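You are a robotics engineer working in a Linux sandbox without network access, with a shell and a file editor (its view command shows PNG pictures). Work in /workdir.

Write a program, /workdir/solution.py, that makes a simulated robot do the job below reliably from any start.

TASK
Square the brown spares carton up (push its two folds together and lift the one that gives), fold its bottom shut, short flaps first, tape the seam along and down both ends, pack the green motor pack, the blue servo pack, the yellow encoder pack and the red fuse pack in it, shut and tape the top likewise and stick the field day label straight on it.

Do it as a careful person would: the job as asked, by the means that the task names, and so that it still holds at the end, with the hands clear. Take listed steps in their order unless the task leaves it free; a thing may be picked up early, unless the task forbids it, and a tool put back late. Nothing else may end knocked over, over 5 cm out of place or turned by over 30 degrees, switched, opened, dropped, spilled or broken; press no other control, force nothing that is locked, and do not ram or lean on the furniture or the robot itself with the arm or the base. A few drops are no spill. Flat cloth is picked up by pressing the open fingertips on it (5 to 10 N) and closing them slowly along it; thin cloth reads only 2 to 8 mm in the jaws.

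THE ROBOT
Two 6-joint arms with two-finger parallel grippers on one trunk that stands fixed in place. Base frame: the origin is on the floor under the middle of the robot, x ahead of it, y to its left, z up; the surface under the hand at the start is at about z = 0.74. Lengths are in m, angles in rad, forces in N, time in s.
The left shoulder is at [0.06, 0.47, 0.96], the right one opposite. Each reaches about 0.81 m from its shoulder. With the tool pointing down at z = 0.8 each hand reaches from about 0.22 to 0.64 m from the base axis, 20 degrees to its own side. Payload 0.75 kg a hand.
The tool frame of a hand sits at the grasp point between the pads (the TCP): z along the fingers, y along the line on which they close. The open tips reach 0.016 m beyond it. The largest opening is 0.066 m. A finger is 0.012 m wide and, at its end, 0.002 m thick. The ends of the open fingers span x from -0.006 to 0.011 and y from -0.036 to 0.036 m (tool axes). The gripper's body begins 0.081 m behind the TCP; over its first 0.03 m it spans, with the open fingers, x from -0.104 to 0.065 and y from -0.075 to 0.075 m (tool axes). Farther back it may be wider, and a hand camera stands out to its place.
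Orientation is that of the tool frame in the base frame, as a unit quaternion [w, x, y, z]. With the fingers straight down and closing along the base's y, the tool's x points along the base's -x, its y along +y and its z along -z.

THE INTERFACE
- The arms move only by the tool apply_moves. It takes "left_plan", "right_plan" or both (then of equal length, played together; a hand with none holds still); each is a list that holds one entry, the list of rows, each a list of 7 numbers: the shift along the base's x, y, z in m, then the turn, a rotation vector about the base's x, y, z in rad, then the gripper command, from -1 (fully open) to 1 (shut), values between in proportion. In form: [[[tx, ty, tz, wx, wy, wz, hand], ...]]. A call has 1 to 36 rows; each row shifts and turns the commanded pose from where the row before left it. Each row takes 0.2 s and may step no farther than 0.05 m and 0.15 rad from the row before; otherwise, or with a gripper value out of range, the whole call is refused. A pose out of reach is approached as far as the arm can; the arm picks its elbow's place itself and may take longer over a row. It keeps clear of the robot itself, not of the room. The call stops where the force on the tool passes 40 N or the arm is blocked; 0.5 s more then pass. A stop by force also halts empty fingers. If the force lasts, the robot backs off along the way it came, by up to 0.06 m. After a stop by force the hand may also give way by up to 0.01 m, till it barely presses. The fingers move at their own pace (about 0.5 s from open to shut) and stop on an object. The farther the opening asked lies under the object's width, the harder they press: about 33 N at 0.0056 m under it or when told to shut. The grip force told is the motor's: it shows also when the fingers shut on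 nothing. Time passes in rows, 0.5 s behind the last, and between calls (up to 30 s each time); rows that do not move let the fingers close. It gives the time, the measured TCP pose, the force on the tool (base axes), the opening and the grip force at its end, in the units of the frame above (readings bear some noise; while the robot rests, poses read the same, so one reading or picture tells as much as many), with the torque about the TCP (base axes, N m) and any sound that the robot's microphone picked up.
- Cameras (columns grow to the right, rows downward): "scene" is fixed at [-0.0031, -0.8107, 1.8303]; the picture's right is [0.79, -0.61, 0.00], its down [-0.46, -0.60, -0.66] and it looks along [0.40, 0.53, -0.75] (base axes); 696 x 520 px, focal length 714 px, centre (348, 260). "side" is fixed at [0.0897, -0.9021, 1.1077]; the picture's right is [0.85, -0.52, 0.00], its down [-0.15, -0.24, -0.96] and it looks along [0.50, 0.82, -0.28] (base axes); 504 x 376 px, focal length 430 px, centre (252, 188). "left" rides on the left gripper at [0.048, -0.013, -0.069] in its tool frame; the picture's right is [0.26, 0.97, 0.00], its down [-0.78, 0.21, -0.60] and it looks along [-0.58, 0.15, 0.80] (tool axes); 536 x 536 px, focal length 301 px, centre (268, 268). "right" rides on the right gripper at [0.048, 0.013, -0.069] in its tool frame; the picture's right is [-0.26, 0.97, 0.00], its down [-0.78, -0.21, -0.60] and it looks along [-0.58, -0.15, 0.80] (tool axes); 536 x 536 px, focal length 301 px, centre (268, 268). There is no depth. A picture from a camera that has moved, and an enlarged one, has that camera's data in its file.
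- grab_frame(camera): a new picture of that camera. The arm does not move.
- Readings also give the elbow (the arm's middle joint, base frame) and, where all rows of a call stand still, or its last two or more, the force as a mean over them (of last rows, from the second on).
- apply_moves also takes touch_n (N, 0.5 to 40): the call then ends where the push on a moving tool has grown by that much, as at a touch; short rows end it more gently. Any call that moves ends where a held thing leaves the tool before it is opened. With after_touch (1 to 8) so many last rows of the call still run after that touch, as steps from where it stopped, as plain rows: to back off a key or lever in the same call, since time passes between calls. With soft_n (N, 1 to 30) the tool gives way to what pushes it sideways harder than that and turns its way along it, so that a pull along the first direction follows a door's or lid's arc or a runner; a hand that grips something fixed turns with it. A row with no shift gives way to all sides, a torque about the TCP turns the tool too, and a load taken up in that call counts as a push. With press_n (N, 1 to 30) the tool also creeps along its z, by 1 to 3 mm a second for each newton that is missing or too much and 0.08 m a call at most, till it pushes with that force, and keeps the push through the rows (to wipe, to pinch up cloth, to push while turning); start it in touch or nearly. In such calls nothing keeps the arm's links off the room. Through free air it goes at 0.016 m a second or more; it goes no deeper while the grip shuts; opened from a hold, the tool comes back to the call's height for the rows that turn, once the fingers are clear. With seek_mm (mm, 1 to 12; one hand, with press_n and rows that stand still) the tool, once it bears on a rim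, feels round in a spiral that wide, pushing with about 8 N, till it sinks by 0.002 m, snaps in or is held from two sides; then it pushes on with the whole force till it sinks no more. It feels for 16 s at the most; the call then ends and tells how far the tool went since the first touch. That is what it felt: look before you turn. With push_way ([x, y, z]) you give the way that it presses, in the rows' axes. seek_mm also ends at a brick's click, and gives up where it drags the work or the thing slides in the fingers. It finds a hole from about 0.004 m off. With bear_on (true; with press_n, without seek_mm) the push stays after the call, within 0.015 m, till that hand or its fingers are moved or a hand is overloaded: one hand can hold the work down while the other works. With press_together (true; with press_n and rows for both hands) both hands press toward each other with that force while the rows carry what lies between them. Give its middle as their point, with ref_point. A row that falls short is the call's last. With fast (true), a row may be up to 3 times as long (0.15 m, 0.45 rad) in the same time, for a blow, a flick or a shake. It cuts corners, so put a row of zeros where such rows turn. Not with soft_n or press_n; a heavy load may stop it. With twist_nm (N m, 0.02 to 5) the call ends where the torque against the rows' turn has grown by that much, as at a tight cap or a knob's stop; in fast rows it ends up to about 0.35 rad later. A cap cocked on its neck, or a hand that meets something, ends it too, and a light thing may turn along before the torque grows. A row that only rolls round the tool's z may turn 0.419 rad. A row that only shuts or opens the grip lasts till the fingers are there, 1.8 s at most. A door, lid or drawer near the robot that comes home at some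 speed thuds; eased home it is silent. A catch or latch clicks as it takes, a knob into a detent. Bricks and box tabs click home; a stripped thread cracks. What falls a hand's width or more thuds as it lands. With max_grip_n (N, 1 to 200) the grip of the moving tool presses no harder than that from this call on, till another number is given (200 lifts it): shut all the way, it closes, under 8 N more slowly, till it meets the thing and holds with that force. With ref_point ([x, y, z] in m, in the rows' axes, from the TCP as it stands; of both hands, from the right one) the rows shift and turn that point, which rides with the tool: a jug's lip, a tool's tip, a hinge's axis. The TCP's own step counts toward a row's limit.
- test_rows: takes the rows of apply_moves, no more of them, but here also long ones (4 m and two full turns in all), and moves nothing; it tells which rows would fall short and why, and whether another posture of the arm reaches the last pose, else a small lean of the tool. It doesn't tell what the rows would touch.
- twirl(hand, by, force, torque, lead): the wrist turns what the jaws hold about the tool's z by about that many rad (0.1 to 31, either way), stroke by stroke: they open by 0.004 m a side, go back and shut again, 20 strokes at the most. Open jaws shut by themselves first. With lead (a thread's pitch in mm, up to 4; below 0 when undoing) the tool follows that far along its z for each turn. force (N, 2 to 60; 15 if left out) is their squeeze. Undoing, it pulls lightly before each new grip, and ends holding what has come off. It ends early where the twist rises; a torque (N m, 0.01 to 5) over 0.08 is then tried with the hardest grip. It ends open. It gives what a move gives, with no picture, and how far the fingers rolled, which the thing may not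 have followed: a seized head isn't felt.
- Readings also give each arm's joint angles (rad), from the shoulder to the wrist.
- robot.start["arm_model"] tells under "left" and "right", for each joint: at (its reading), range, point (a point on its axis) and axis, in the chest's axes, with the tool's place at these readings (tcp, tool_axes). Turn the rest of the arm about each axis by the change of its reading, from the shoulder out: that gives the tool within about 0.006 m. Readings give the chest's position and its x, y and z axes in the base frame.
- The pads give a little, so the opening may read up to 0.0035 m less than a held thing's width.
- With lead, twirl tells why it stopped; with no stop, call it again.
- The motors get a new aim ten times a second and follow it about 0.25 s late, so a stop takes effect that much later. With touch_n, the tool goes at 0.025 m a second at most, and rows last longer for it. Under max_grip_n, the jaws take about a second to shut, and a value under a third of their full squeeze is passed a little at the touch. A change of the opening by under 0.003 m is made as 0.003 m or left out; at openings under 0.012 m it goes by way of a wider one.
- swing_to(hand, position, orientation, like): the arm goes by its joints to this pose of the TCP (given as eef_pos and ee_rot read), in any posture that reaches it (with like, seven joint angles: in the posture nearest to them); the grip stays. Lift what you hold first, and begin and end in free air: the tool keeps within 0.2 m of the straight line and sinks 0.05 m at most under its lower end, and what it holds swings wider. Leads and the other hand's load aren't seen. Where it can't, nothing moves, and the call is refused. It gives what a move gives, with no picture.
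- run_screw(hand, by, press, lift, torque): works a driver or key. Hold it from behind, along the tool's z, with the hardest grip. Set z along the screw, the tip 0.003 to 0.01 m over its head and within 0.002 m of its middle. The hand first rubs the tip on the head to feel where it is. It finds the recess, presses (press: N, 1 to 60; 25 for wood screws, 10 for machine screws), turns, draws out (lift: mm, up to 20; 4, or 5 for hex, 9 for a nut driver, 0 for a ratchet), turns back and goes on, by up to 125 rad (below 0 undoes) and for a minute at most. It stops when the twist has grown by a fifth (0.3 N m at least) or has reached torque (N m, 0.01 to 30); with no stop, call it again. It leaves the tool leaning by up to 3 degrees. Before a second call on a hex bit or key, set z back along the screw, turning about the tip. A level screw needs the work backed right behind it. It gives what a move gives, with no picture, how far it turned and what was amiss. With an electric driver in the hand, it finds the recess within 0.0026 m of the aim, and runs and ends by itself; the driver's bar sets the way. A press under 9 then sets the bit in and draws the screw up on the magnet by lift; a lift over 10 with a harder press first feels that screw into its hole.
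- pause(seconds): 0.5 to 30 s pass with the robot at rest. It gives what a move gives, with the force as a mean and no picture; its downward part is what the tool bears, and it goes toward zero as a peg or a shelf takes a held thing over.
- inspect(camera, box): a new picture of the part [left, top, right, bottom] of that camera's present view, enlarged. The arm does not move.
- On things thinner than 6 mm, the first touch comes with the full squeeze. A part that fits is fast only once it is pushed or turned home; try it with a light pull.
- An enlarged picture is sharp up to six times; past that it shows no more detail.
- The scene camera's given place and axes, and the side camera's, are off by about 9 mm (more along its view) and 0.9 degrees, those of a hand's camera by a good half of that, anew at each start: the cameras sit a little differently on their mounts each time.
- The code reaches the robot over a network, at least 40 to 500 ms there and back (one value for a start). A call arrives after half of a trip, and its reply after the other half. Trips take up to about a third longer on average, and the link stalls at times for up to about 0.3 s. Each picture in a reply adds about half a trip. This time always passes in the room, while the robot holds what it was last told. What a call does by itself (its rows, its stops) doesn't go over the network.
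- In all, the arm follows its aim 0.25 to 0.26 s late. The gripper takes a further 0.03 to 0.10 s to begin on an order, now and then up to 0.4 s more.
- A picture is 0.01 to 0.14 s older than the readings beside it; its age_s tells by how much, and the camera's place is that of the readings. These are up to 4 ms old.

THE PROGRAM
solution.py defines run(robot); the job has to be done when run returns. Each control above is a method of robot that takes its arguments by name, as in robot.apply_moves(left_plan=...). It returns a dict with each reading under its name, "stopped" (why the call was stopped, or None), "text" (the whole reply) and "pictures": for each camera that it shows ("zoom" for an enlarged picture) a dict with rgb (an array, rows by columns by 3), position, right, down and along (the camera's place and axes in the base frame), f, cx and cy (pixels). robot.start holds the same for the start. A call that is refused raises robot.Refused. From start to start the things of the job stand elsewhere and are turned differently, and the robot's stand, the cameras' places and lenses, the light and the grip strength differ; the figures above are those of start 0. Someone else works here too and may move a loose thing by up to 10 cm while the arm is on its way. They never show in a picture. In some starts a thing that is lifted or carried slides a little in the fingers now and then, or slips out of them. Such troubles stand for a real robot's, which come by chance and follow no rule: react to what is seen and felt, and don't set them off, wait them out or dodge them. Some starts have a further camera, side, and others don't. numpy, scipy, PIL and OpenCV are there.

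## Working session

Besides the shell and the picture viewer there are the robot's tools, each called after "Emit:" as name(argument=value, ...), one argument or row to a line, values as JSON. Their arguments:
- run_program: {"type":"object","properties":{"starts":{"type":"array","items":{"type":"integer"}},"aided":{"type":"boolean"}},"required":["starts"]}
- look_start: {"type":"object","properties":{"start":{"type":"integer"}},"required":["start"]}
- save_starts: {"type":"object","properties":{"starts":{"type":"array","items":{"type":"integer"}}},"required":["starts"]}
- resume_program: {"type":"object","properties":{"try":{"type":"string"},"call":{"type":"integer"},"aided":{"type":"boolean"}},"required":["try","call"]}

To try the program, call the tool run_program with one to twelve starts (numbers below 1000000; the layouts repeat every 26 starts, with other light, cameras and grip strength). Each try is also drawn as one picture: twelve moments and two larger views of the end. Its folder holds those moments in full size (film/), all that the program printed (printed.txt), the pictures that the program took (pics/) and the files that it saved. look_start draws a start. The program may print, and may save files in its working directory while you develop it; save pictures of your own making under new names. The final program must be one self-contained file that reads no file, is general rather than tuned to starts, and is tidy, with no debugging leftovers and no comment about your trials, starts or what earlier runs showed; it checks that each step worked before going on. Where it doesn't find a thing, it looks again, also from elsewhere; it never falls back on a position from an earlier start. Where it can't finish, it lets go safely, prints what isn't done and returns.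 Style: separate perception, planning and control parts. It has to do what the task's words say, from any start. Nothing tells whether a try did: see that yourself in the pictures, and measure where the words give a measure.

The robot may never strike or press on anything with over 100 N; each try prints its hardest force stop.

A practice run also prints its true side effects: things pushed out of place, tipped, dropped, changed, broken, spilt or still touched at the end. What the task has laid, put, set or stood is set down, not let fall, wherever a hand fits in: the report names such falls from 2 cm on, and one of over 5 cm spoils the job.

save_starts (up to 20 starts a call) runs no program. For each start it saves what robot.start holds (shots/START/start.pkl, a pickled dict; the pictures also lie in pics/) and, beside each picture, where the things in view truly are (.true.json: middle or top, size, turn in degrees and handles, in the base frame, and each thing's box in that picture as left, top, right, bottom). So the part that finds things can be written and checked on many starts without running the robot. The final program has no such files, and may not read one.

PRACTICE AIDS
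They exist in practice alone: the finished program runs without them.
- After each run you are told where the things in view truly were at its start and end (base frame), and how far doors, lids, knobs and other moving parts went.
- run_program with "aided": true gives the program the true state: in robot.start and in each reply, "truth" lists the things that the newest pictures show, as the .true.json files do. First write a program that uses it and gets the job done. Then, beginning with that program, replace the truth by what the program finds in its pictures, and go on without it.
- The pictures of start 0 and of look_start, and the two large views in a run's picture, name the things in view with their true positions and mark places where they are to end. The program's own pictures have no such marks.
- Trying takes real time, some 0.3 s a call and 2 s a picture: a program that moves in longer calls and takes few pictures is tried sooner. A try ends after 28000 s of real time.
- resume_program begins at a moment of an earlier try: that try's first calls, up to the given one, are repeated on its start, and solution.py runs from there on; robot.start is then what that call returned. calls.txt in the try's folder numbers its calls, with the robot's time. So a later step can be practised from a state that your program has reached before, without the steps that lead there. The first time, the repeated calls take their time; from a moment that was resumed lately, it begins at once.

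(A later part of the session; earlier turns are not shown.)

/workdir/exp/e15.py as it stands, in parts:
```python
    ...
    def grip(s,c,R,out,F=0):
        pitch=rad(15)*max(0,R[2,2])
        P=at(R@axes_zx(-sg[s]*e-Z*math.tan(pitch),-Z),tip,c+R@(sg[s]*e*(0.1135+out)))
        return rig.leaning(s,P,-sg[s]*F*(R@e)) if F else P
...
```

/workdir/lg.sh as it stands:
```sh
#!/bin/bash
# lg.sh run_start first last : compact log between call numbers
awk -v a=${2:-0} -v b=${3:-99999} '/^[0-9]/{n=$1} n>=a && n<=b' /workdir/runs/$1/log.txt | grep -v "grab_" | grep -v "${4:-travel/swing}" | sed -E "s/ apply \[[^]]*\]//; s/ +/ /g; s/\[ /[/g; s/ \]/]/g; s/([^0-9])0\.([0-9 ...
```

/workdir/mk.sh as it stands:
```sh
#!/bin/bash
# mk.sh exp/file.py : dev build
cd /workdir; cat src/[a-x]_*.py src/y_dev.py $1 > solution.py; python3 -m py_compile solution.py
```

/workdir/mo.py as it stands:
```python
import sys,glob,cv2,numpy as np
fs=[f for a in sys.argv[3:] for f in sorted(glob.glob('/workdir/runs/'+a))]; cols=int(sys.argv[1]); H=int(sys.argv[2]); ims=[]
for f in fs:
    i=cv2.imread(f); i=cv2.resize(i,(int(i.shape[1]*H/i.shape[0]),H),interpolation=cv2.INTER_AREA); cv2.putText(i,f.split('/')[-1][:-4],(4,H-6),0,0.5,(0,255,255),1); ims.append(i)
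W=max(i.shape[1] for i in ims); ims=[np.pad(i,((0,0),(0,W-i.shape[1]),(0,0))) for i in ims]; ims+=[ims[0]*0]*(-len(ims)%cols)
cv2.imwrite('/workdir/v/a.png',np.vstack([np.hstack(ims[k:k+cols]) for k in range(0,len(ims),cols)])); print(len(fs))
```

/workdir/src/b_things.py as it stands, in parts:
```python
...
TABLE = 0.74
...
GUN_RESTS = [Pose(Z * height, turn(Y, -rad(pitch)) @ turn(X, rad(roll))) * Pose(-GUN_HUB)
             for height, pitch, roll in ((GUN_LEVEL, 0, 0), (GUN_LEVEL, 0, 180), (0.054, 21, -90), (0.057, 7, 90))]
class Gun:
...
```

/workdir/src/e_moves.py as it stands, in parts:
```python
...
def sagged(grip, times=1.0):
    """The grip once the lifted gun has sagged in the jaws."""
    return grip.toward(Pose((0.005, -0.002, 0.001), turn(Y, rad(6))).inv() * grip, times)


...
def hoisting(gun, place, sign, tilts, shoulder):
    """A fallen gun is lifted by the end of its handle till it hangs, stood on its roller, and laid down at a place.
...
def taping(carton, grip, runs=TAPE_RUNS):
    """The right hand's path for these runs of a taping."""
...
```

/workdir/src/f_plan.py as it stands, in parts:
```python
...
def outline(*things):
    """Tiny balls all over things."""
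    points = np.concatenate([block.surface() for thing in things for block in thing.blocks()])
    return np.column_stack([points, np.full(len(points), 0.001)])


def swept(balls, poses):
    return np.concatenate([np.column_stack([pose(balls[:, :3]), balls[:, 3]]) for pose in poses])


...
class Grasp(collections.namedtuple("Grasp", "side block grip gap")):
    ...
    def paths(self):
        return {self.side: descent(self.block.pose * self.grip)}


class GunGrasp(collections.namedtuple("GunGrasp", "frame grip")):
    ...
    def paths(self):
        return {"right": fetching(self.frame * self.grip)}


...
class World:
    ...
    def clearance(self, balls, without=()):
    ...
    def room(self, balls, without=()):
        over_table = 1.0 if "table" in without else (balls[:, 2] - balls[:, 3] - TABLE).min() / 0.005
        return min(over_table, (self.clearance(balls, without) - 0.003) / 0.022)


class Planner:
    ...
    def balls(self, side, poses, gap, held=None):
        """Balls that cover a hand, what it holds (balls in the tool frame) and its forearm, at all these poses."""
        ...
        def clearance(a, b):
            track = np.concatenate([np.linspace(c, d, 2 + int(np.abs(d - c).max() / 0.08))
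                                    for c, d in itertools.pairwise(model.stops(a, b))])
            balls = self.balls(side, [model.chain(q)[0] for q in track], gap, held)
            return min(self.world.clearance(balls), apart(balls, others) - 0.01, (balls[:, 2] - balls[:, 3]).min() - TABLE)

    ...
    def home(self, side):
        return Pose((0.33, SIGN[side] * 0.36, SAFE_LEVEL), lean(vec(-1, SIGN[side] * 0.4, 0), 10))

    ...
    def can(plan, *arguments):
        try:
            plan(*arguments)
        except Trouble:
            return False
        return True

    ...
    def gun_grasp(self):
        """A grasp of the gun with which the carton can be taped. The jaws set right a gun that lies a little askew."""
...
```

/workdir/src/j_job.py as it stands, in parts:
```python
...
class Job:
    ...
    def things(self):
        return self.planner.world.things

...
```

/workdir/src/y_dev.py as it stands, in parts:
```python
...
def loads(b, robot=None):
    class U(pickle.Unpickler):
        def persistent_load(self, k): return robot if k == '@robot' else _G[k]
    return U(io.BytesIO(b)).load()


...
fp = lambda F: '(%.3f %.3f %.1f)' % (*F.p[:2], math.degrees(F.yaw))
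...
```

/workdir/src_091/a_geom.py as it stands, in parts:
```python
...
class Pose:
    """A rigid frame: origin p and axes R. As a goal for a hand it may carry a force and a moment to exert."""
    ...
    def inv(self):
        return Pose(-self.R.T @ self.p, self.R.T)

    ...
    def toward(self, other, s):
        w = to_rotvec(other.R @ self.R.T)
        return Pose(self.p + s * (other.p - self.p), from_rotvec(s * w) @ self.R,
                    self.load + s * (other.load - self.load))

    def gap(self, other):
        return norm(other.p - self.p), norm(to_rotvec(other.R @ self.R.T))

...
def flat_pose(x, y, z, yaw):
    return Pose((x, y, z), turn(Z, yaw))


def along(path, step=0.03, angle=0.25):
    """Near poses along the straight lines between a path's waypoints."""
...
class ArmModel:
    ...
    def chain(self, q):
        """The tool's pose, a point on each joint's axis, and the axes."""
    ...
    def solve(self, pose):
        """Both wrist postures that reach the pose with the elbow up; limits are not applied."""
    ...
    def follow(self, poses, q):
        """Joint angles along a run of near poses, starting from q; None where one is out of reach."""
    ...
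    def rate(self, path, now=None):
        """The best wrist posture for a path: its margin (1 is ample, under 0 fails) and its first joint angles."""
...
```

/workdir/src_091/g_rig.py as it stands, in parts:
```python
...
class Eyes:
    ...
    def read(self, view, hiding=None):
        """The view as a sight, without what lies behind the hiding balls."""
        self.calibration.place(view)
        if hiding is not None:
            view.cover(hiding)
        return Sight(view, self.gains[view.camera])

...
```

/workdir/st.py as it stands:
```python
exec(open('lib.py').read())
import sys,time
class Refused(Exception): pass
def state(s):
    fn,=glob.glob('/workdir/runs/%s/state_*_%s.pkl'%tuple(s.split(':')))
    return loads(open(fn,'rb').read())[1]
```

```bash
cd /workdir; cat > t48.py <<'EOF'
exec(open('st.py').read())
rng=np.random.default_rng(0)
for run in sorted(glob.glob('runs/085_start*')):
    fs=sorted(glob.glob(run+'/state_05_*'))
    if not fs: continue
    J=loads(open(fs[0],'rb').read())[1]; pl=J.planner; home=J.things['gun'].frame; res=[]; M=pl.models['right']
    for k in range(8):
        for _ in range(100):
            g=Gun(flat_pose(*(home.p[:2]+rng.uniform((-0.15,-0.05),(0.05,0.2))),TABLE,rng.uniform(-3.14,3.14))*GUN_RESTS[k%4])
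            if pl.world.clearance(outline(g),('gun',))>0.0: break
        J.things['gun']=g
        if not pl.can(pl.gun_hoisting,home):
            best=[]
            for sign in (1,-1):
                for t0 in (0,20,-20):
                    p=hoisting(g,home,sign,(t0,5,-40),M.shoulder)
                    best.append((round(M.rate(p[:3])[0],1),round(M.rate(p[:4])[0],1),round(M.rate(p[3:])[0],1),round(M.rate(p)[0],1),round(pl.world.room(pl.balls('right',along(p[:4]),0.052),('gun','table')),1)))
            print(run[5:],k%4,fp(g.frame),'tail',g.frame((-0.135,-0.018,0)).round(2),[tuple(map(float,b)) for b in best])
EOF
python3 t48.py; ./mk.sh exp/q5.py
```

```text
085_start0 3 (0.621 -0.430 -178.9) tail [ 0.75 -0.43  0.75] [(-1.1, -1.1, 1.5, -1.1, 1.0), (-1.2, -1.2, -1.0, -1.2, 1.0), (-1.0, -1.0, 1.9, -1.0, 1.0), (-1.1, -1.1, -1.0, -1.1, 1.0), (-1.2, -1.2, -1.0, -1.2, 1.0), (-1.0, -1.0, -1.0, -1.0, 1.0)]
085_start0 0 (0.575 -0.662 82.6) tail [ 0.58 -0.8   0.77] [(-1.0, -1.0, 1.3, -1.0, -1.2), (-1.0, -1.0, 2.2, -1.0, -0.7), (-1.1, -1.1, 0.2, -1.1, -1.3), (-1.0, -1.0, 1.1, -1.0, -1.2), (-1.0, -1.0, 1.1, -1.0, -0.7), (-1.1, -1.1, 0.2, -1.1, -1.3)]
085_start0 1 (0.400 -0.420 14.9) tail [ 0.26 -0.44  0.77] [(-0.2, -0.2, -0.2, -0.2, 0.7), (-1.0, -1.0, 0.1, -1.0, -1.1), (-0.4, -0.4, -0.3, -0.4, 1.0), (1.3, 1.3, -1.0, -1.0, 0.8), (0.1, 0.1, -1.0, -1.0, -0.3), (3.3, 0.6, -1.0, -1.0, 1.0)]
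085_start1 0 (0.611 -0.498 178.9) tail [ 0.75 -0.48  0.77] [(-1.1, -1.1, -0.7, -1.1, 1.0), (-1.0, -1.0, -0.7, -1.0, 1.0), (-1.2, -1.2, -1.0, -1.2, 1.0), (-1.1, -1.1, 1.1, -1.1, 1.0), (-1.0, -1.0, 1.2, -1.0, 1.0), (-1.2, -1.2, -1.0, -1.2, 1.0)]
085_start1 2 (0.614 -0.477 -131.3) tail [ 0.7  -0.38  0.76] [(-1.1, -1.1, 1.1, -1.1, 1.0), (-1.0, -1.0, 1.1, -1.0, 1.0), (-1.1, -1.1, -1.0, -1.1, 1.0), (-1.1, -1.1, -1.0, -1.1, 1.0), (-1.0, -1.0, -0.9, -1.0, 1.0), (-1.1, -1.1, -1.0, -1.1, 1.0)]
085_start1 0 (0.585 -0.385 156.2) tail [ 0.72 -0.42  0.77] [(-1.1, -1.1, 1.3, -1.1, 1.0), (-1.0, -1.0, 1.3, -1.0, 1.0), (-1.1, -1.1, -1.0, -1.1, 1.0), (-1.1, -1.1, 1.2, -1.1, 1.0), (-1.0, -1.0, 1.2, -1.0, 1.0), (-1.1, -1.1, -1.0, -1.1, 1.0)]
085_start1 1 (0.517 -0.424 -64.1) tail [ 0.47 -0.29  0.77] [(2.7, 1.3, 1.3, 1.3, -2.5), (2.6, 1.5, 1.3, 1.3, -4.1), (2.5, 1.2, 1.2, 1.2, -1.6), (2.7, 1.3, 1.2, 1.2, -2.3), (2.6, 1.5, 1.2, 1.2, -3.4), (2.5, 1.2, 1.2, 1.2, -1.0)]
085_start2 0 (0.501 -0.359 -158.8) tail [ 0.62 -0.29  0.77] [(-1.0, -1.0, -0.5, -1.0, 0.7), (-0.4, -0.5, -0.5, -0.5, 0.5), (-1.1, -1.1, -1.0, -1.1, 0.3), (-1.0, -1.0, -1.0, -1.0, 0.7), (1.6, 1.6, -1.0, -1.0, 0.5), (-1.1, -1.1, -1.0, -1.1, 0.3)]
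085_start2 2 (0.616 -0.529 -161.2) tail [ 0.74 -0.49  0.76] [(-1.1, -1.1, 0.9, -1.1, 1.0), (-1.0, -1.0, 1.2, -1.0, 1.0), (-1.2, -1.2, -1.0, -1.2, 1.0), (-1.1, -1.1, -1.0, -1.1, 1.0), (-1.0, -1.0, -1.0, -1.0, 1.0), (-1.2, -1.2, -1.0, -1.2, 1.0)]
085_start2 0 (0.530 -0.558 61.9) tail [ 0.48 -0.69  0.77] [(2.4, 1.2, 1.2, 1.2, -0.7), (2.2, 1.2, 1.2, 1.2, -0.2), (2.2, 1.3, 1.3, 1.3, -1.5), (2.4, 1.2, -0.4, -0.4, -1.4), (2.2, 1.2, -0.4, -0.4, -0.1), (2.2, 1.3, -0.4, -0.4, -1.5)]
085_start3 0 (0.535 -0.680 92.7) tail [ 0.56 -0.81  0.77] [(-1.0, -1.0, 1.3, -1.0, -1.6), (0.6, 0.6, 2.5, 0.6, -1.0), (-1.1, -1.1, -0.4, -1.1, -1.3), (-1.0, -1.0, 1.3, -1.0, -1.6), (0.6, 0.6, 2.5, 0.6, -1.0), (-1.1, -1.1, -0.4, -1.1, -1.3)]
085_start3 3 (0.518 -0.766 82.4) tail [ 0.5  -0.9   0.75] [(-1.0, -1.0, 0.7, -1.0, -0.5), (-1.1, -1.1, -0.1, -1.1, -1.6), (0.4, 0.4, 0.7, 0.4, -0.1), (-1.0, -1.0, -1.0, -1.0, -0.5), (-1.1, -1.1, -1.0, -1.1, -1.6), (0.4, 0.4, -1.0, -1.0, -0.1)]
085_start3 0 (0.555 -0.508 -174.6) tail [ 0.69 -0.48  0.77] [(-1.0, -1.0, -0.2, -1.0, -0.5), (-0.0, -0.1, -0.1, -0.1, 0.9), (-1.1, -1.1, -1.0, -1.1, -1.9), (-1.0, -1.0, -1.0, -1.0, -1.4), (0.9, 0.9, -1.0, -1.0, 0.2), (-1.1, -1.1, -1.0, -1.1, -1.9)]
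085_start4 1 (0.575 -0.653 155.1) tail [ 0.69 -0.73  0.77] [(-1.1, -1.1, 0.1, -1.1, 0.7), (-1.2, -1.2, -1.0, -1.2, 0.6), (-1.0, -1.0, 0.1, -1.0, 1.0), (-1.1, -1.1, -1.0, -1.1, 0.7), (-1.2, -1.2, -1.0, -1.2, 0.6), (-1.0, -1.0, -1.0, -1.0, 1.0)]
085_start4 0 (0.625 -0.622 154.4) tail [ 0.75 -0.66  0.77] [(-1.1, -1.1, 0.1, -1.1, 1.0), (-1.1, -1.1, 0.1, -1.1, 1.0), (-1.2, -1.2, -1.0, -1.2, 1.0), (-1.1, -1.1, 0.1, -1.1, 1.0), (-1.1, -1.1, 0.1, -1.1, 1.0), (-1.2, -1.2, -1.0, -1.2, 1.0)]
085_start5 3 (0.580 -0.609 118.7) tail [ 0.64 -0.72  0.75] [(-1.0, -1.0, -0.6, -1.0, -0.4), (-1.1, -1.1, -1.0, -1.1, -0.7), (0.0, 0.0, -0.6, -0.6, -0.0), (-1.0, -1.0, -1.0, -1.0, -0.0), (-1.1, -1.1, -1.0, -1.1, -0.4), (0.0, 0.0, -1.0, -1.0, 0.1)]
085_start6 1 (0.487 -0.630 72.9) tail [ 0.43 -0.75  0.77] [(2.5, 1.3, 1.3, 1.3, -1.5), (2.0, 0.4, 0.4, 0.4, -1.6), (2.6, 2.2, 2.2, 2.2, -0.2), (2.5, 1.3, -1.0, -1.0, -0.8), (2.0, 0.4, -1.0, -1.0, -1.6), (2.6, 2.2, -1.0, -1.0, 0.5)]
085_start6 2 (0.586 -0.662 131.3) tail [ 0.67 -0.76  0.76] [(-1.1, -1.1, 1.3, -1.1, -0.8), (-1.0, -1.0, 1.6, -1.0, -0.4), (-1.1, -1.1, -1.0, -1.1, -1.0), (-1.1, -1.1, 1.4, -1.1, -0.8), (-1.0, -1.0, 1.6, -1.0, -0.4), (-1.1, -1.1, -1.0, -1.1, -1.0)]
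085_start6 1 (0.452 -0.632 130.7) tail [ 0.53 -0.75  0.77] [(1.3, 1.3, 1.3, 1.3, -0.7), (-1.0, -1.0, -1.0, -1.0, -1.2), (2.2, 2.2, 3.2, 2.2, -0.3), (0.9, 0.9, -1.0, -1.0, -0.6), (-1.0, -1.0, -1.0, -1.0, -1.2), (1.5, 1.2, -1.0, -1.0, 0.4)]
085_start7 2 (0.659 -0.513 -129.1) tail [ 0.74 -0.41  0.76] [(-1.1, -1.1, 1.1, -1.1, 1.0), (-1.0, -1.0, 1.1, -1.0, 1.0), (-1.1, -1.1, -0.6, -1.1, 1.0), (-1.1, -1.1, -1.0, -1.1, 1.0), (-1.0, -1.0, -0.9, -1.0, 1.0), (-1.1, -1.1, -1.0, -1.1, 1.0)]
085_start7 3 (0.615 -0.395 -119.8) tail [ 0.68 -0.28  0.75] [(-1.1, -1.1, 1.1, -1.1, 0.5), (-1.1, -1.1, -0.8, -1.1, -0.6), (-1.0, -1.0, 1.1, -1.0, 1.0), (-1.1, -1.1, 0.3, -1.1, 0.5), (-1.1, -1.1, -0.8, -1.1, -0.6), (-1.0, -1.0, 0.3, -1.0, 1.0)]
085_start7 2 (0.604 -0.584 173.4) tail [ 0.74 -0.6   0.76] [(-1.1, -1.1, -0.9, -1.1, 1.0), (-1.0, -1.0, -0.9, -1.0, 1.0), (-1.2, -1.2, -1.0, -1.2, 1.0), (-1.1, -1.1, 0.3, -1.1, 1.0), (-1.0, -1.0, 0.3, -1.0, 1.0), (-1.2, -1.2, -1.0, -1.2, 1.0)]
085_start9 3 (0.390 -0.716 132.7) tail [ 0.48 -0.81  0.75] [(1.3, 1.3, 0.7, 0.7, -0.9), (-1.0, -1.0, -1.0, -1.0, -1.2), (2.1, 2.1, 0.7, 0.7, -0.8), (-0.1, -0.1, -1.0, -1.0, -0.9), (-1.0, -1.0, -1.0, -1.0, -1.2), (0.2, 0.0, -1.0, -1.0, -0.8)]
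```

Emit:
run_program(
  starts=[8,2],
  aided=true,
)

```text
start 8: the program ran to its end; ended at 253 s after 131 calls; force stops 1, the hardest at 40 N; side effects: none; picture: runs/094_start8/film.png
truly, at the start (base frame, m): brown spares carton middle [0.383, -0.287, 0.742], turned -7.0 degrees; green motor pack middle [0.329, 0.038, 0.76], turned -167.0 degrees; brown spares carton inside top [0.377, -0.331, 0.818], turned -7.0 degrees; blue servo pack middle [0.58, -0.101, 0.757], turned 53.0 degrees; yellow encoder pack middle [0.421, -0.121, 0.759], turned 109.0 degrees; red fuse pack middle [0.402, 0.117, 0.752], turned 161.0 degrees; field day label middle [0.501, 0.013, 0.815], turned -90.0 degrees; brown spares carton left bottom flap middle [0.337, -0.367, 0.748], turned to 0.0 degrees (shut 90.0, open 0.0); brown spares carton front bottom flap middle [0.371, -0.375, 0.742], turned to 0.0 degrees (shut 90.0, open 0.0); brown spares carton left wall middle [0.348, -0.282, 0.748], turned to 2.0 degrees (shut 90.0, open 0.0); brown spares carton back bottom flap middle [0.52, -0.394, 0.751], turned to 0.0 degrees (shut 90.0, open 0.0); brown spares carton back wall middle [0.532, -0.306, 0.751], turned to 178.0 degrees (shut 90.0, open 0.0); brown spares carton left top flap middle [0.359, -0.198, 0.748], turned to 0.0 degrees (shut 90.0, open 0.0); brown spares carton right bottom flap middle [0.555, -0.395, 0.744], turned to -0.0 degrees (shut 90.0, open 0.0); brown spares carton front top flap middle [0.394, -0.199, 0.742], turned to 0.0 degrees (shut 90.0, open 0.0); red tape gun middle [0.433, -0.629, 0.769], turned 15.0 degrees
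truly, at the end (base frame, m): brown spares carton middle [0.382, -0.27, 0.742], turned -12.0 degrees; green motor pack middle [0.329, 0.038, 0.76], turned -167.0 degrees; brown spares carton inside top [0.372, -0.313, 0.818], turned -12.0 degrees; blue servo pack middle [0.58, -0.101, 0.757], turned 53.0 degrees; yellow encoder pack middle [0.424, -0.113, 0.759], turned 108.0 degrees; red fuse pack middle [0.402, 0.117, 0.752], turned 161.0 degrees; field day label middle [0.501, 0.013, 0.815], turned -90.0 degrees; parcel tape roll middle [0.53, 0.23, 0.764], turned 90.0 degrees; red tape gun middle [0.256, -0.559, 0.769], turned 58.0 degrees; label feeder middle [0.537, 0.013, 0.777], turned -90.0 degrees; brown spares carton left bottom flap middle [0.33, -0.345, 0.748], turned to 0.2 degrees (shut 90.0, open 0.0); brown spares carton front bottom flap middle [0.363, -0.357, 0.742], turned to 0.2 degrees (shut 90.0, open 0.0); brown spares carton left wall middle [0.347, -0.262, 0.748], turned to 2.0 degrees (shut 90.0, open 0.0); brown spares carton back bottom flap middle [0.51, -0.388, 0.751], turned to 0.0 degrees (shut 90.0, open 0.0); brown spares carton left top flap middle [0.365, -0.179, 0.748], turned to 0.0 degrees (shut 90.0, open 0.0); green log book middle [0.82, 0.12, 0.749], turned -86.0 degrees
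truly, parts that move: brown spares carton left bottom flap turns from 90 (shut) to 0 (open) degrees: 0 at the start, 0 to 0.4 on the way, 0.2 at the end; brown spares carton front bottom flap turns from 90 (shut) to 0 (open) degrees: 0 at the start, 0 to 0.2 on the way, 0.2 at the end; brown spares carton left wall turns from 90 (shut) to 0 (open) degrees: 2 at the start, 2 to 2 on the way, 2 at the end; brown spares carton back bottom flap turns from 90 (shut) to 0 (open) degrees: 0 at the start, 0 to 0 on the way, 0 at the end; brown spares carton back wall turns from 90 (shut) to 0 (open) degrees: 178 at the start, 178 to 178 on the way, 178 at the end; brown spares carton left top flap turns from 90 (shut) to 0 (open) degrees: 0 at the start, 0 to 0 on the way, 0 at the end; brown spares carton right bottom flap turns from 90 (shut) to 0 (open) degrees: -0 at the start, -0 to -0 on the way, -0 at the end; brown spares carton front top flap turns from 90 (shut) to 0 (open) degrees: 0 at the start, 0 to 0.2 on the way, 0.2 at the end
1 stopped in row 1 (right hand): the force on the tool passed its limit at 40 N (the readings are from after the stop); the commanded pose is now the measured one
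2 there is no room or no reach to put the fallen tape gun back

start 2: the program ran to its end; ended at 275 s after 184 calls; force stops 0; side effects: none; picture: runs/094_start2/film.png
truly, at the start (base frame, m): brown spares carton middle [0.419, -0.161, 0.742], turned -74.0 degrees; green motor pack middle [0.448, 0.062, 0.76], turned -99.0 degrees; brown spares carton inside top [0.376, -0.173, 0.818], turned -74.0 degrees; blue servo pack middle [0.48, 0.187, 0.757], turned -167.0 degrees; yellow encoder pack middle [0.461, 0.271, 0.759], turned 45.0 degrees; red fuse pack middle [0.365, 0.214, 0.752], turned -3.0 degrees; field day label middle [0.604, 0.054, 0.815], turned -55.0 degrees; brown spares carton left wall middle [0.409, -0.128, 0.748], turned to 2.0 degrees (shut 90.0, open 0.0); brown spares carton left bottom flap middle [0.327, -0.15, 0.748], turned to 0.0 degrees (shut 90.0, open 0.0); brown spares carton front bottom flap middle [0.333, -0.185, 0.742], turned to 0.0 degrees (shut 90.0, open 0.0); brown spares carton left top flap middle [0.491, -0.105, 0.748], turned to 0.0 degrees (shut 90.0, open 0.0); brown spares carton front top flap middle [0.504, -0.137, 0.742], turned to 0.0 degrees (shut 90.0, open 0.0); brown spares carton back wall middle [0.459, -0.306, 0.751], turned to 178.0 degrees (shut 90.0, open 0.0); brown spares carton back bottom flap middle [0.374, -0.33, 0.751], turned to 0.0 degrees (shut 90.0, open 0.0); brown spares carton back top flap middle [0.545, -0.282, 0.751], turned to 0.0 degrees (shut 90.0, open 0.0); brown spares carton right wall middle [0.469, -0.34, 0.744], turned to 2.0 degrees (shut 90.0, open 0.0)
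truly, at the end (base frame, m): brown spares carton middle [0.386, -0.128, 0.742], turned -71.0 degrees; green motor pack middle [0.448, 0.063, 0.76], turned -99.0 degrees; brown spares carton inside top [0.344, -0.143, 0.818], turned -71.0 degrees; blue servo pack middle [0.48, 0.187, 0.757], turned -167.0 degrees; yellow encoder pack middle [0.461, 0.271, 0.759], turned 45.0 degrees; red fuse pack middle [0.365, 0.214, 0.752], turned -3.0 degrees; field day label middle [0.604, 0.054, 0.815], turned -55.0 degrees; label feeder middle [0.634, 0.075, 0.777], turned -55.0 degrees; brown spares carton right bottom flap middle [0.367, -0.33, 0.744], turned to -0.0 degrees (shut 90.0, open 0.0); parcel tape roll middle [0.58, 0.33, 0.764], turned 90.0 degrees; brown spares carton right wall middle [0.448, -0.303, 0.744], turned to 2.0 degrees (shut 90.0, open 0.0); brown spares carton back bottom flap middle [0.352, -0.299, 0.751], turned to 0.3 degrees (shut 90.0, open 0.0); parcel tape roll middle [0.42, -0.72, 0.764], turned 90.0 degrees; brown spares carton left top flap middle [0.455, -0.067, 0.748], turned to 0.3 degrees (shut 90.0, open 0.0); brown spares carton back wall middle [0.436, -0.269, 0.751], turned to 178.0 degrees (shut 90.0, open 0.0); brown spares carton right top flap middle [0.528, -0.274, 0.745], turned to 0.2 degrees (shut 90.0, open 0.0)
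truly, parts that move: brown spares carton left wall turns from 90 (shut) to 0 (open) degrees: 2 at the start, 2 to 2 on the way, 2 at the end; brown spares carton left bottom flap turns from 90 (shut) to 0 (open) degrees: 0 at the start, 0 to 0 on the way, 0 at the end; brown spares carton front bottom flap turns from 90 (shut) to 0 (open) degrees: 0 at the start, 0 to 0.2 on the way, 0.2 at the end; brown spares carton left top flap turns from 90 (shut) to 0 (open) degrees: 0 at the start, 0 to 0.3 on the way, 0.3 at the end; brown spares carton front top flap turns from 90 (shut) to 0 (open) degrees: 0 at the start, 0 to 0 on the way, 0 at the end; brown spares carton back wall turns from 90 (shut) to 0 (open) degrees: 178 at the start, 178 to 178 on the way, 178 at the end; brown spares carton back bottom flap turns from 90 (shut) to 0 (open) degrees: 0 at the start, 0 to 0.3 on the way, 0.3 at the end; brown spares carton back top flap turns from 90 (shut) to 0 (open) degrees: 0 at the start, 0 to 0.1 on the way, 0.1 at the end
0 the tape gun is not to be seen
1 the tape gun is not to be seen
2 the tape gun is not to be seen
```

```bash
cd /workdir; grep "^#" runs/094_start8/log.txt | cut -c1-200; echo; grep "^#" runs/094_start2/log.txt | cut -c1-200|head -30; python3 mo.py 6 300 "094_start8/s_*" "094_start2/s_*"
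```

```text
# find_pack green block(0.332 0.033 12.7) h0.040 1.7s 
# find_pack blue block(0.583 -0.105 -127.1) h0.034 1.6s 
# find_pack yellow block(0.422 -0.124 -70.7) h0.038 1.6s 
# find_pack red block(0.407 0.111 159.9) h0.024 2.7s 
# find_flat_carton  sleeve(0.383 -0.290 -8.0) 2 3.1s TRUE in [0.377, -0.331, 0.818] y-7.0 tNone bb=0 bt=0 bw=178 fb=0 ft=0 lb=0 lt=0 lw=2 rb=0
# find_gun  (0.431 -0.632 15.5) up1 z[-0.3  1.   0. ] 1.7s 
# find_feeder  (0.506 0.005 -1.7) 6.9s 
# find_gun  (0.432 -0.632 15.0) up1 z[-0.3  1.   0. ] 0.4s 
# fell0 TRUE [0.292, -0.438, 0.769] [[0.26, -0.348, 0.769]] -81.0 0
# find_gun  None 0.2s 
# find_gun  None 0.2s 
# find_gun  None 0.2s 
# find_gun  (0.292 -0.443 -80.6) up1 z[1.  0.2 0. ] 1.0s 
# right0 TRUE [0.292, -0.438, 0.769] [[0.26, -0.348, 0.769]] -81.0 0
# find_gun  (0.292 -0.442 -81.2) up1 z[1.  0.2 0. ] 0.4s 
# TROUBLE stopped in row 1 (right hand): the force on the tool passed its limit at 40 N (the readings are from after the stop); the commanded pose is now the measured one
# trouble TRUE [0.288, -0.439, 0.769] [[0.258, -0.349, 0.769]] -82.0 0
# find_gun  (0.253 -0.559 57.7) up1 z[-0.8  0.5  0. ] 0.4s 
# trouble TRUE [0.256, -0.559, 0.769] [[0.22, -0.647, 0.769]] 58.0 0

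# find_pack green block(0.456 0.059 -98.6) h0.040 1.8s 
# find_pack blue block(0.487 0.185 12.9) h0.034 1.7s 
# find_pack yellow block(0.467 0.268 47.1) h0.038 1.6s 
# find_pack red block(0.371 0.211 178.0) h0.024 2.6s 
# find_flat_carton  sleeve(0.425 -0.164 -74.1) 2 3.6s TRUE in [0.376, -0.173, 0.818] y-74.0 tNone bb=0 bt=0 bw=178 fb=0 lb=0 lw=2 rb=0 rt=0 rw=2
# find_gun  (0.577 -0.552 -6.1) up1 z[0.1 1.  0. ] 2.1s 
# find_feeder  (0.611 0.049 33.2) 7.1s 
# find_gun  (0.575 -0.552 -6.8) up1 z[0.1 1.  0. ] 0.3s 
# fell0 TRUE [0.735, -0.438, 0.769] [[0.801, -0.507, 0.769]] 123.0 0
# find_gun  None 0.4s 
# find_gun  None 0.2s 
# find_gun  None 0.2s 
# find_gun  None 0.6s 
# TROUBLE the tape gun is not to be seen
# trouble TRUE [0.735, -0.438, 0.769] [[0.801, -0.507, 0.769]] 123.0 0
# find_gun  None 0.2s 
# find_gun  None 0.2s 
# find_gun  None 0.3s 
# find_gun  None 0.6s 
# TROUBLE the tape gun is not to be seen
# trouble TRUE [0.735, -0.438, 0.769] [[0.801, -0.507, 0.769]] 123.0 0
# find_gun  None 0.3s 
# find_gun  None 0.2s 
# find_gun  None 0.3s 
# find_gun  None 0.6s 
# TROUBLE the tape gun is not to be seen
# trouble TRUE [0.735, -0.438, 0.769] [[0.801, -0.507, 0.769]] 123.0 0
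8
```

View /workdir/v/a.png

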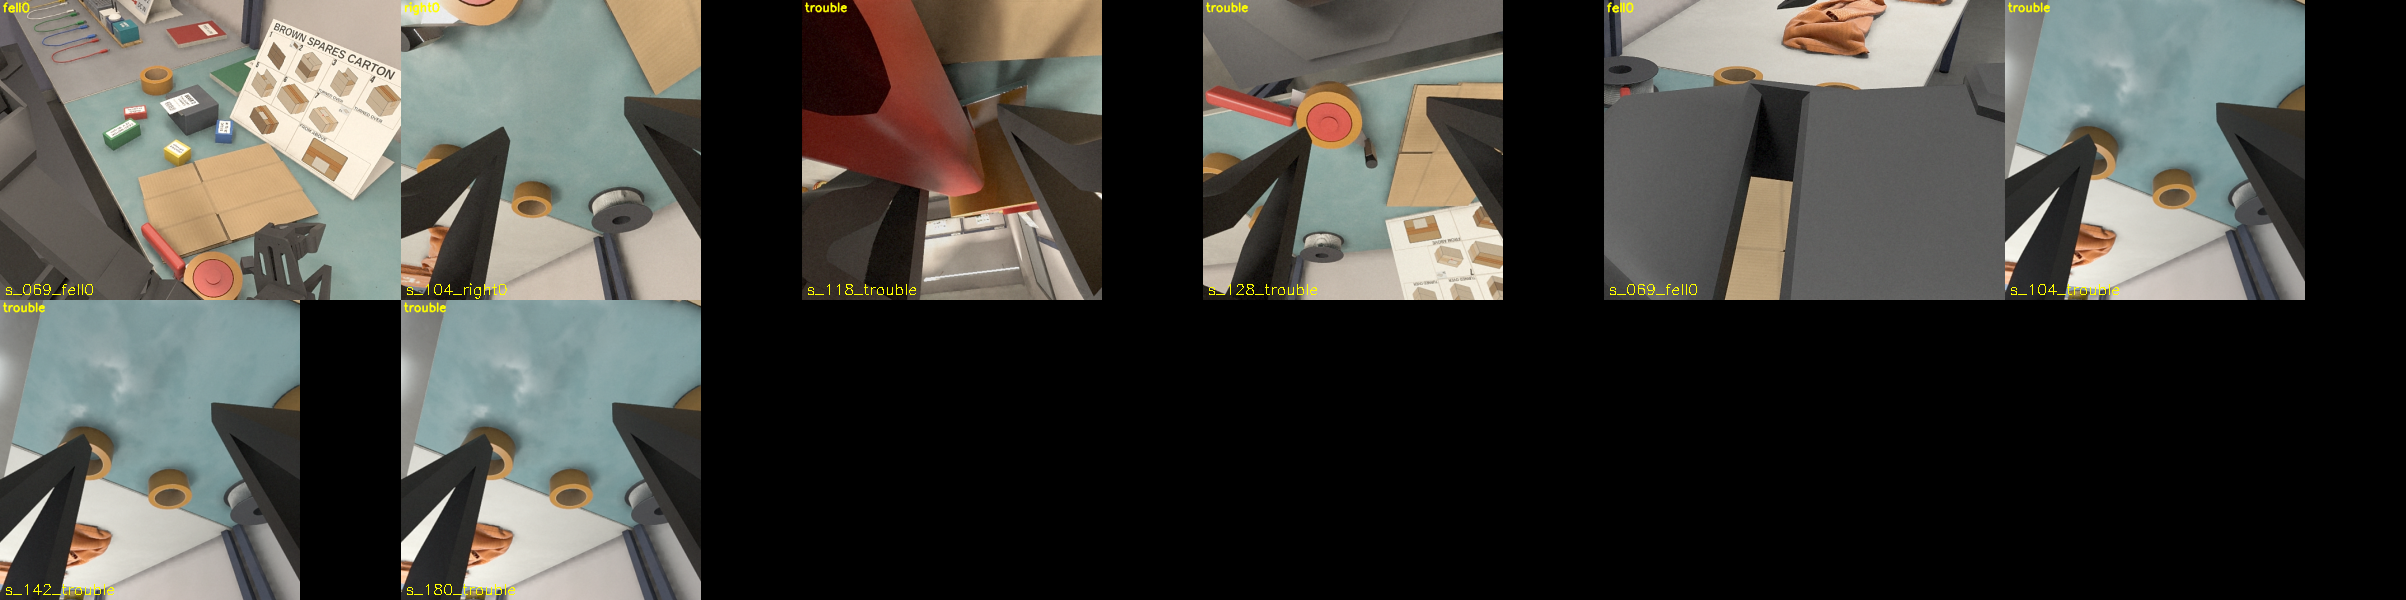

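```bash
cd /workdir; grep -l "left the\|leaves the\|slipped\|no longer" runs/*/log.txt | head -30; grep -h "STOP=" runs/0[6-9]*/log.txt | sed 's/.*STOP=//; s/|.*//' | sed 's/row [0-9]*/row N/; s/[0-9]* N/X N/' | sort | uniq -c | sort -rn | head; W=260 ./lg.sh 094_start8 110 120 "zzz"
```

```text
runs/057_start13/log.txt
runs/080_start6/log.txt
runs/085_start1/log.txt
runs/085_start3/log.txt
runs/085_start5/log.txt
runs/085_start7/log.txt
runs/085_start9/log.txt
runs/086_start9/log.txt
      5 stopped in rowX N (right hand): the held thing left the tool; the commanded pose is now the measured one 
      5 stopped in rowX N (left hand): the force on the tool passed its limit at 40 N (the readings are from after the stop); the commanded pose is now the measured one 
      4 stopped in rowX N (left hand): the held thing left the tool; the commanded pose is now the measured one 
      3 stopped in rowX N (left hand): the arm was blocked; the commanded pose is now the measured one 
      2 stopped in rowX N (right hand): the force on the tool passed its limit at 42 N (the readings are from after the stop); the commanded pose is now the measured one 
      2 stopped in rowX N (right hand): the arm was blocked; the commanded pose is now the measured one 
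      1 stopped in rowX N (right hand): the force on the tool passed its limit at 55 N (the readings are from after the stop); the commanded pose is now the measured one 
      1 stopped in rowX N (right hand): the force on the tool passed its limit at 47 N (the readings are from after the stop); the commanded pose is now the measured one 
      1 stopped in rowX N (right hand): the force on the tool passed its limit at 45 N (the readings are from after the stop); the commanded pose is now the measured one 
      1 stopped in rowX N (right hand): the force on the tool passed its limit at 44 N (the readings are from after the stop); the commanded pose is now the measured one 
110 217s begin/travel/set_jaws |r p[.269 -.408 .93] e[1 1 -1] f[-2 -2 0] g52
113 220s take_gun/reach/mygo |r p[.267 -.41 .795] e[-2 -2 -1] f[0 1 2] g52
114 221s take_gun/reach/settle |r p[.27 -.407 .796] e[2 2 0] f[-1 0 -3] g52
115 222s take_gun/reach/settle |r p[.267 -.41 .796] e[-1 -2 0] f[2 2 -2] g52
116 224s hook/take_gun/mygo |r p[.268 -.409 .764] e[0 0 3] f[-6 1 21] g51
117 225s hook/take_gun/set_jaws STOP=stopped in row 1 (right hand): the force on the tool passed its limit at 40 N ;  |r p[.272 -.408 .765] e[4 0 4] f[2 0 5] g37 || stopped in row 1 (right hand): the force on the tool passed its limit at 40 N (the readings are
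# TROUBLE stopped in row 1 (right hand): the force on the tool passed its limit at 40 N ; 
# trouble TRUE [.288, -.439, .769] [[.258, -.349, .769]] -82.0 0
119 228s recover/withdraw/mygo |l p[.484 .147 1.037] e[-1 1 2] f[-7 4 -4] g66
120 swing {'hand': 'left'} 229s withdraw/take_over/jump |l p[.484 .147 1.038] e[-1 1 3] f[0 0 0] g66
```

```bash
cd /workdir; for r in 057_start13 080_start6 085_start1 085_start3 085_start5 085_start7 085_start9 086_start9; do echo "== $r"; grep -B3 "STOP=.*held thing left" runs/$r/log.txt | grep -v "^#" | sed 's/||.*//; s/STOP=stopped in \(row [0-9]*\).*measured one/SLIP \1/' | cut -c1-170; done
```

```text
== 057_start13
92 apply [('l', 1)] t=129.4 park/take/set_jaws |l p[ 0.357 -0.001  0.781] e[ 0 -2  0] f[-2  4  3] g42
93 apply [('l', 5)] t=131.0 make_room/park/take |l p[0.36  0.015 0.863] e[ 0  2 -6] f[ 0 -1 -4] g42
94 apply [('l', 18)] t=136.0 lower/travel/swing |l p[0.367 0.365 0.87 ] e[-2  1  0] f[ 3  0 -4] g42
95 apply [('l', 3)] t=137.3 put/lower/reach SLIP row 3 |l p[0.375 0.363 0.811] e[-1  2  1] f[1 0 2] g34
== 080_start6
54 apply [('l', 3)] t=98.3 make_room/park/take |l p[0.347 0.069 0.78 ] e[ 3 -1  2] f[-1  0  1] g66
55 apply [('l', 1)] t=100.2 park/take/set_jaws |l p[0.347 0.068 0.779] e[ 3 -1  1] f[-1  2  3] g47
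56 apply [('l', 5)] t=102.1 make_room/park/take |l p[0.332 0.073 0.863] e[ 0  1 -4] f[ 0  0 -3] g47
57 apply [('l', 6)] t=105.8 lower/travel/swing SLIP row 4 |l p[0.333 0.197 0.877] e[  43 -111   10] f[ 0 -1  1] g41 
== 085_start1
90 apply [('l', 3)] t=153.5 make_room/park/take |l p[0.414 0.014 0.774] e[0 0 0] f[-4  5  2] g66
91 apply [('l', 1)] t=155.1 park/take/set_jaws |l p[0.415 0.014 0.774] e[1 0 0] f[-3  4  2] g45
92 apply [('l', 5)] t=156.8 make_room/park/take |l p[0.401 0.015 0.86 ] e[-1  1 -4] f[ 1 -1 -2] g46
93 apply [('l', 13)] t=159.2 lower/travel/swing SLIP row 1 |l p[0.406 0.021 0.865] e[  -1 -440    1] f[0 0 0] g38 
== 085_start3
52 apply [('l', 2)] t=93.8 park/take/reach |l p[0.346 0.16  0.808] e[-1  0  0] f[-1  2  2] g66
53 apply [('l', 3)] t=95.1 make_room/park/take |l p[0.351 0.157 0.78 ] e[ 0 -1  1] f[-2  2  1] g66
54 apply [('l', 1)] t=96.6 park/take/set_jaws |l p[0.352 0.156 0.78 ] e[ 2 -1  2] f[-3  3  0] g47
55 apply [('l', 5)] t=98.9 make_room/park/take SLIP row 5 |l p[0.343 0.164 0.869] e[ 1 -2  1] f[ 2 -2 -1] g40 
== 085_start5
110 apply [('r', 1)] t=216.1 take/reach/settle |r p[ 0.361 -0.113  0.806] e[-2 -2 -4] f[ 3  3 -1] g66
111 apply [('r', 3)] t=217.6 park/hand_over/take |r p[ 0.368 -0.112  0.781] e[ 0 -1  1] f[-2 -2  1] g66
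112 apply [('r', 1)] t=219.4 hand_over/take/set_jaws |r p[ 0.369 -0.11   0.781] e[2 0 1] f[-2 -2  1] g42
113 apply [('r', 5)] t=221.4 park/hand_over/take SLIP row 5 |r p[ 0.356 -0.11   0.864] e[ 1  0 -5] f[ 1  0 -2] g34 
== 085_start7
504 apply [('r', 3)] t=874.5 attempt/pack/take |r p[0.359 0.019 0.765] e[0 1 1] f[-3 -6  2] g66
505 apply [('r', 1)] t=876.1 pack/take/set_jaws |r p[0.36  0.021 0.765] e[1 2 1] f[ 0 -1  2] g37
506 apply [('r', 5)] t=878.0 attempt/pack/take |r p[0.332 0.023 0.845] e[-3 -1 -6] f[ 0 -1 -5] g37
507 apply [('r', 5)] t=879.7 lower/travel/swing SLIP row 4 |r p[0.322 0.006 1.01 ] e[  7  17 -50] f[ 0  0 -2] g30 
== 085_start9
461 apply [('r', 1)] t=751.0 take/reach/settle |r p[0.336 0.015 0.805] e[0 1 1] f[-2 -5  0] g66
462 apply [('r', 3)] t=752.3 attempt/pack/take |r p[0.337 0.016 0.775] e[-4  3  1] f[ 0 -2  0] g66
463 apply [('r', 1)] t=753.3 pack/take/set_jaws |r p[0.337 0.016 0.775] e[-3  3  0] f[ 0 -1  4] g45
464 apply [('r', 5)] t=755.3 attempt/pack/take SLIP row 5 |r p[0.329 0.017 0.862] e[ 1  0 -2] f[ 0  0 -2] g38 
--
513 apply [('l', 1)] t=824.8 take/reach/settle |l p[0.592 0.322 0.81 ] e[1 1 2] f[-4  1  0] g66
514 apply [('l', 3)] t=826.0 pack/hand_over/take |l p[0.596 0.321 0.781] e[0 1 3] f[-5  1  2] g66
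515 apply [('l', 1)] t=827.6 hand_over/take/set_jaws |l p[0.598 0.321 0.78 ] e[2 0 2] f[-5  1  4] g47
516 apply [('l', 5)] t=829.4 pack/hand_over/take SLIP row 5 |l p[0.583 0.324 0.865] e[ 0  0 -2] f[ 0  0 -3] g40 
--
732 apply [('r', 12)] t=1148.0 attempt/tape/take_gun |r p[ 0.472 -0.697  0.931] e[ 2 -2  0] f[ 0  0 -8] g22
733 apply [('l', 10)] t=1150.6 rest/travel/swing |l p[0.332 0.36  1.06 ] e[2 0 0] f[3 0 3] g66
734 apply [('r', 4)] t=1152.1 begin/travel/swing |r p[ 0.438 -0.678  1.064] e[ 3 -2  4] f[ 0  0 -6] g22
735 apply [('r', 36)] t=1157.2 begin/travel/swing SLIP row 20 |r p[ 0.455 -0.548  1.049] e[  10 -125   -1] f[0 0 0] g0 
== 086_start9
755 grab_ {'camera': 'right'} t=1160.3 swing/show/snap
756 inspe {'camera': 'scene', 'box': [321, 0, 639, 237]} t=1160.3 swing/show/snap
757 apply [('r', 13)] t=1163.4 travel/swing/swing SLIP row 7 |r p[ 0.454 -0.553  1.048] e[  3 -42   8] f[0 0 0] g0 
```

```bash
cd /workdir; cat > t49.py <<'EOF'
exec(open('st.py').read())
for run in sorted(glob.glob('runs/085_start*')):
  for step in ('05','13'):
    fs=sorted(glob.glob(run+'/state_%s_*'%step))
    if not fs: continue
    J=loads(open(fs[0],'rb').read())[1]; pl=J.planner; M=pl.models['right']; J.things['gun']=Gun(J.things['gun'].frame)
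    g=pl.gun_grasp(); a=g.paths['right']; T=taping(J.carton,sagged(g.grip,0.5))
    qa=M.rate(a)[1]; qb=M.rate(T)[1]; qa=M.follow(along(a[:2]),qa)[-1]
    print(run[5:],step,fp(g.frame),'gap %.2f %.0f'%(a[1].gap(T[0])[0],math.degrees(a[1].gap(T[0])[1])),qa.round(2),qb.round(2),T[0].p.round(2),'slerp %.1f'%M.rate([a[1],T[0]])[0])
    held=swept(outline(Gun(Pose())),[g.grip.inv()])
    if run[-1] in '69' and step=='05':
        for k in np.linspace(0,1,9):
            P=M.chain(qa+k*(qb-qa))[0]; G=P*g.grip.inv(); S=a[1].toward(T[0],k); H=S*g.grip.inv()
            print('   ',P.p.round(2),'gun x',G.R[:,0].round(1),'z',G.R[:,2].round(1),'low %.2f'%(P(held[:,:3])[:,2].min()-TABLE),'|',S.p.round(2),H.R[:,0].round(1),H.R[:,2].round(1),'low %.2f'%(S(held[:,:3])[:,2].min()-TABLE),M.solve(S)[0].round(1) if M.solve(S) else None)
print(M.ranges.round(2).T)
EOF
python3 t49.py
```

```text
085_start0 05 (0.550 -0.585 1.8) gap 0.49 139 [-0.37  0.47  1.99  0.87  0.27 -1.21] [ 0.63 -0.23  1.91  2.49 -0.52  0.19] [ 0.46 -0.25  1.13] slerp -1.0Traceback (most recent call last):
  File "/workdir/t49.py", line 7, in <module>
    g=pl.gun_grasp(); a=g.paths['right']; T=taping(J.carton,sagged(g.grip,0.5))
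  File "<string>", line 440, in gun_grasp
  File "<string>", line 52, in choose
Trouble: there is no room or no reach to take the tape gun
```

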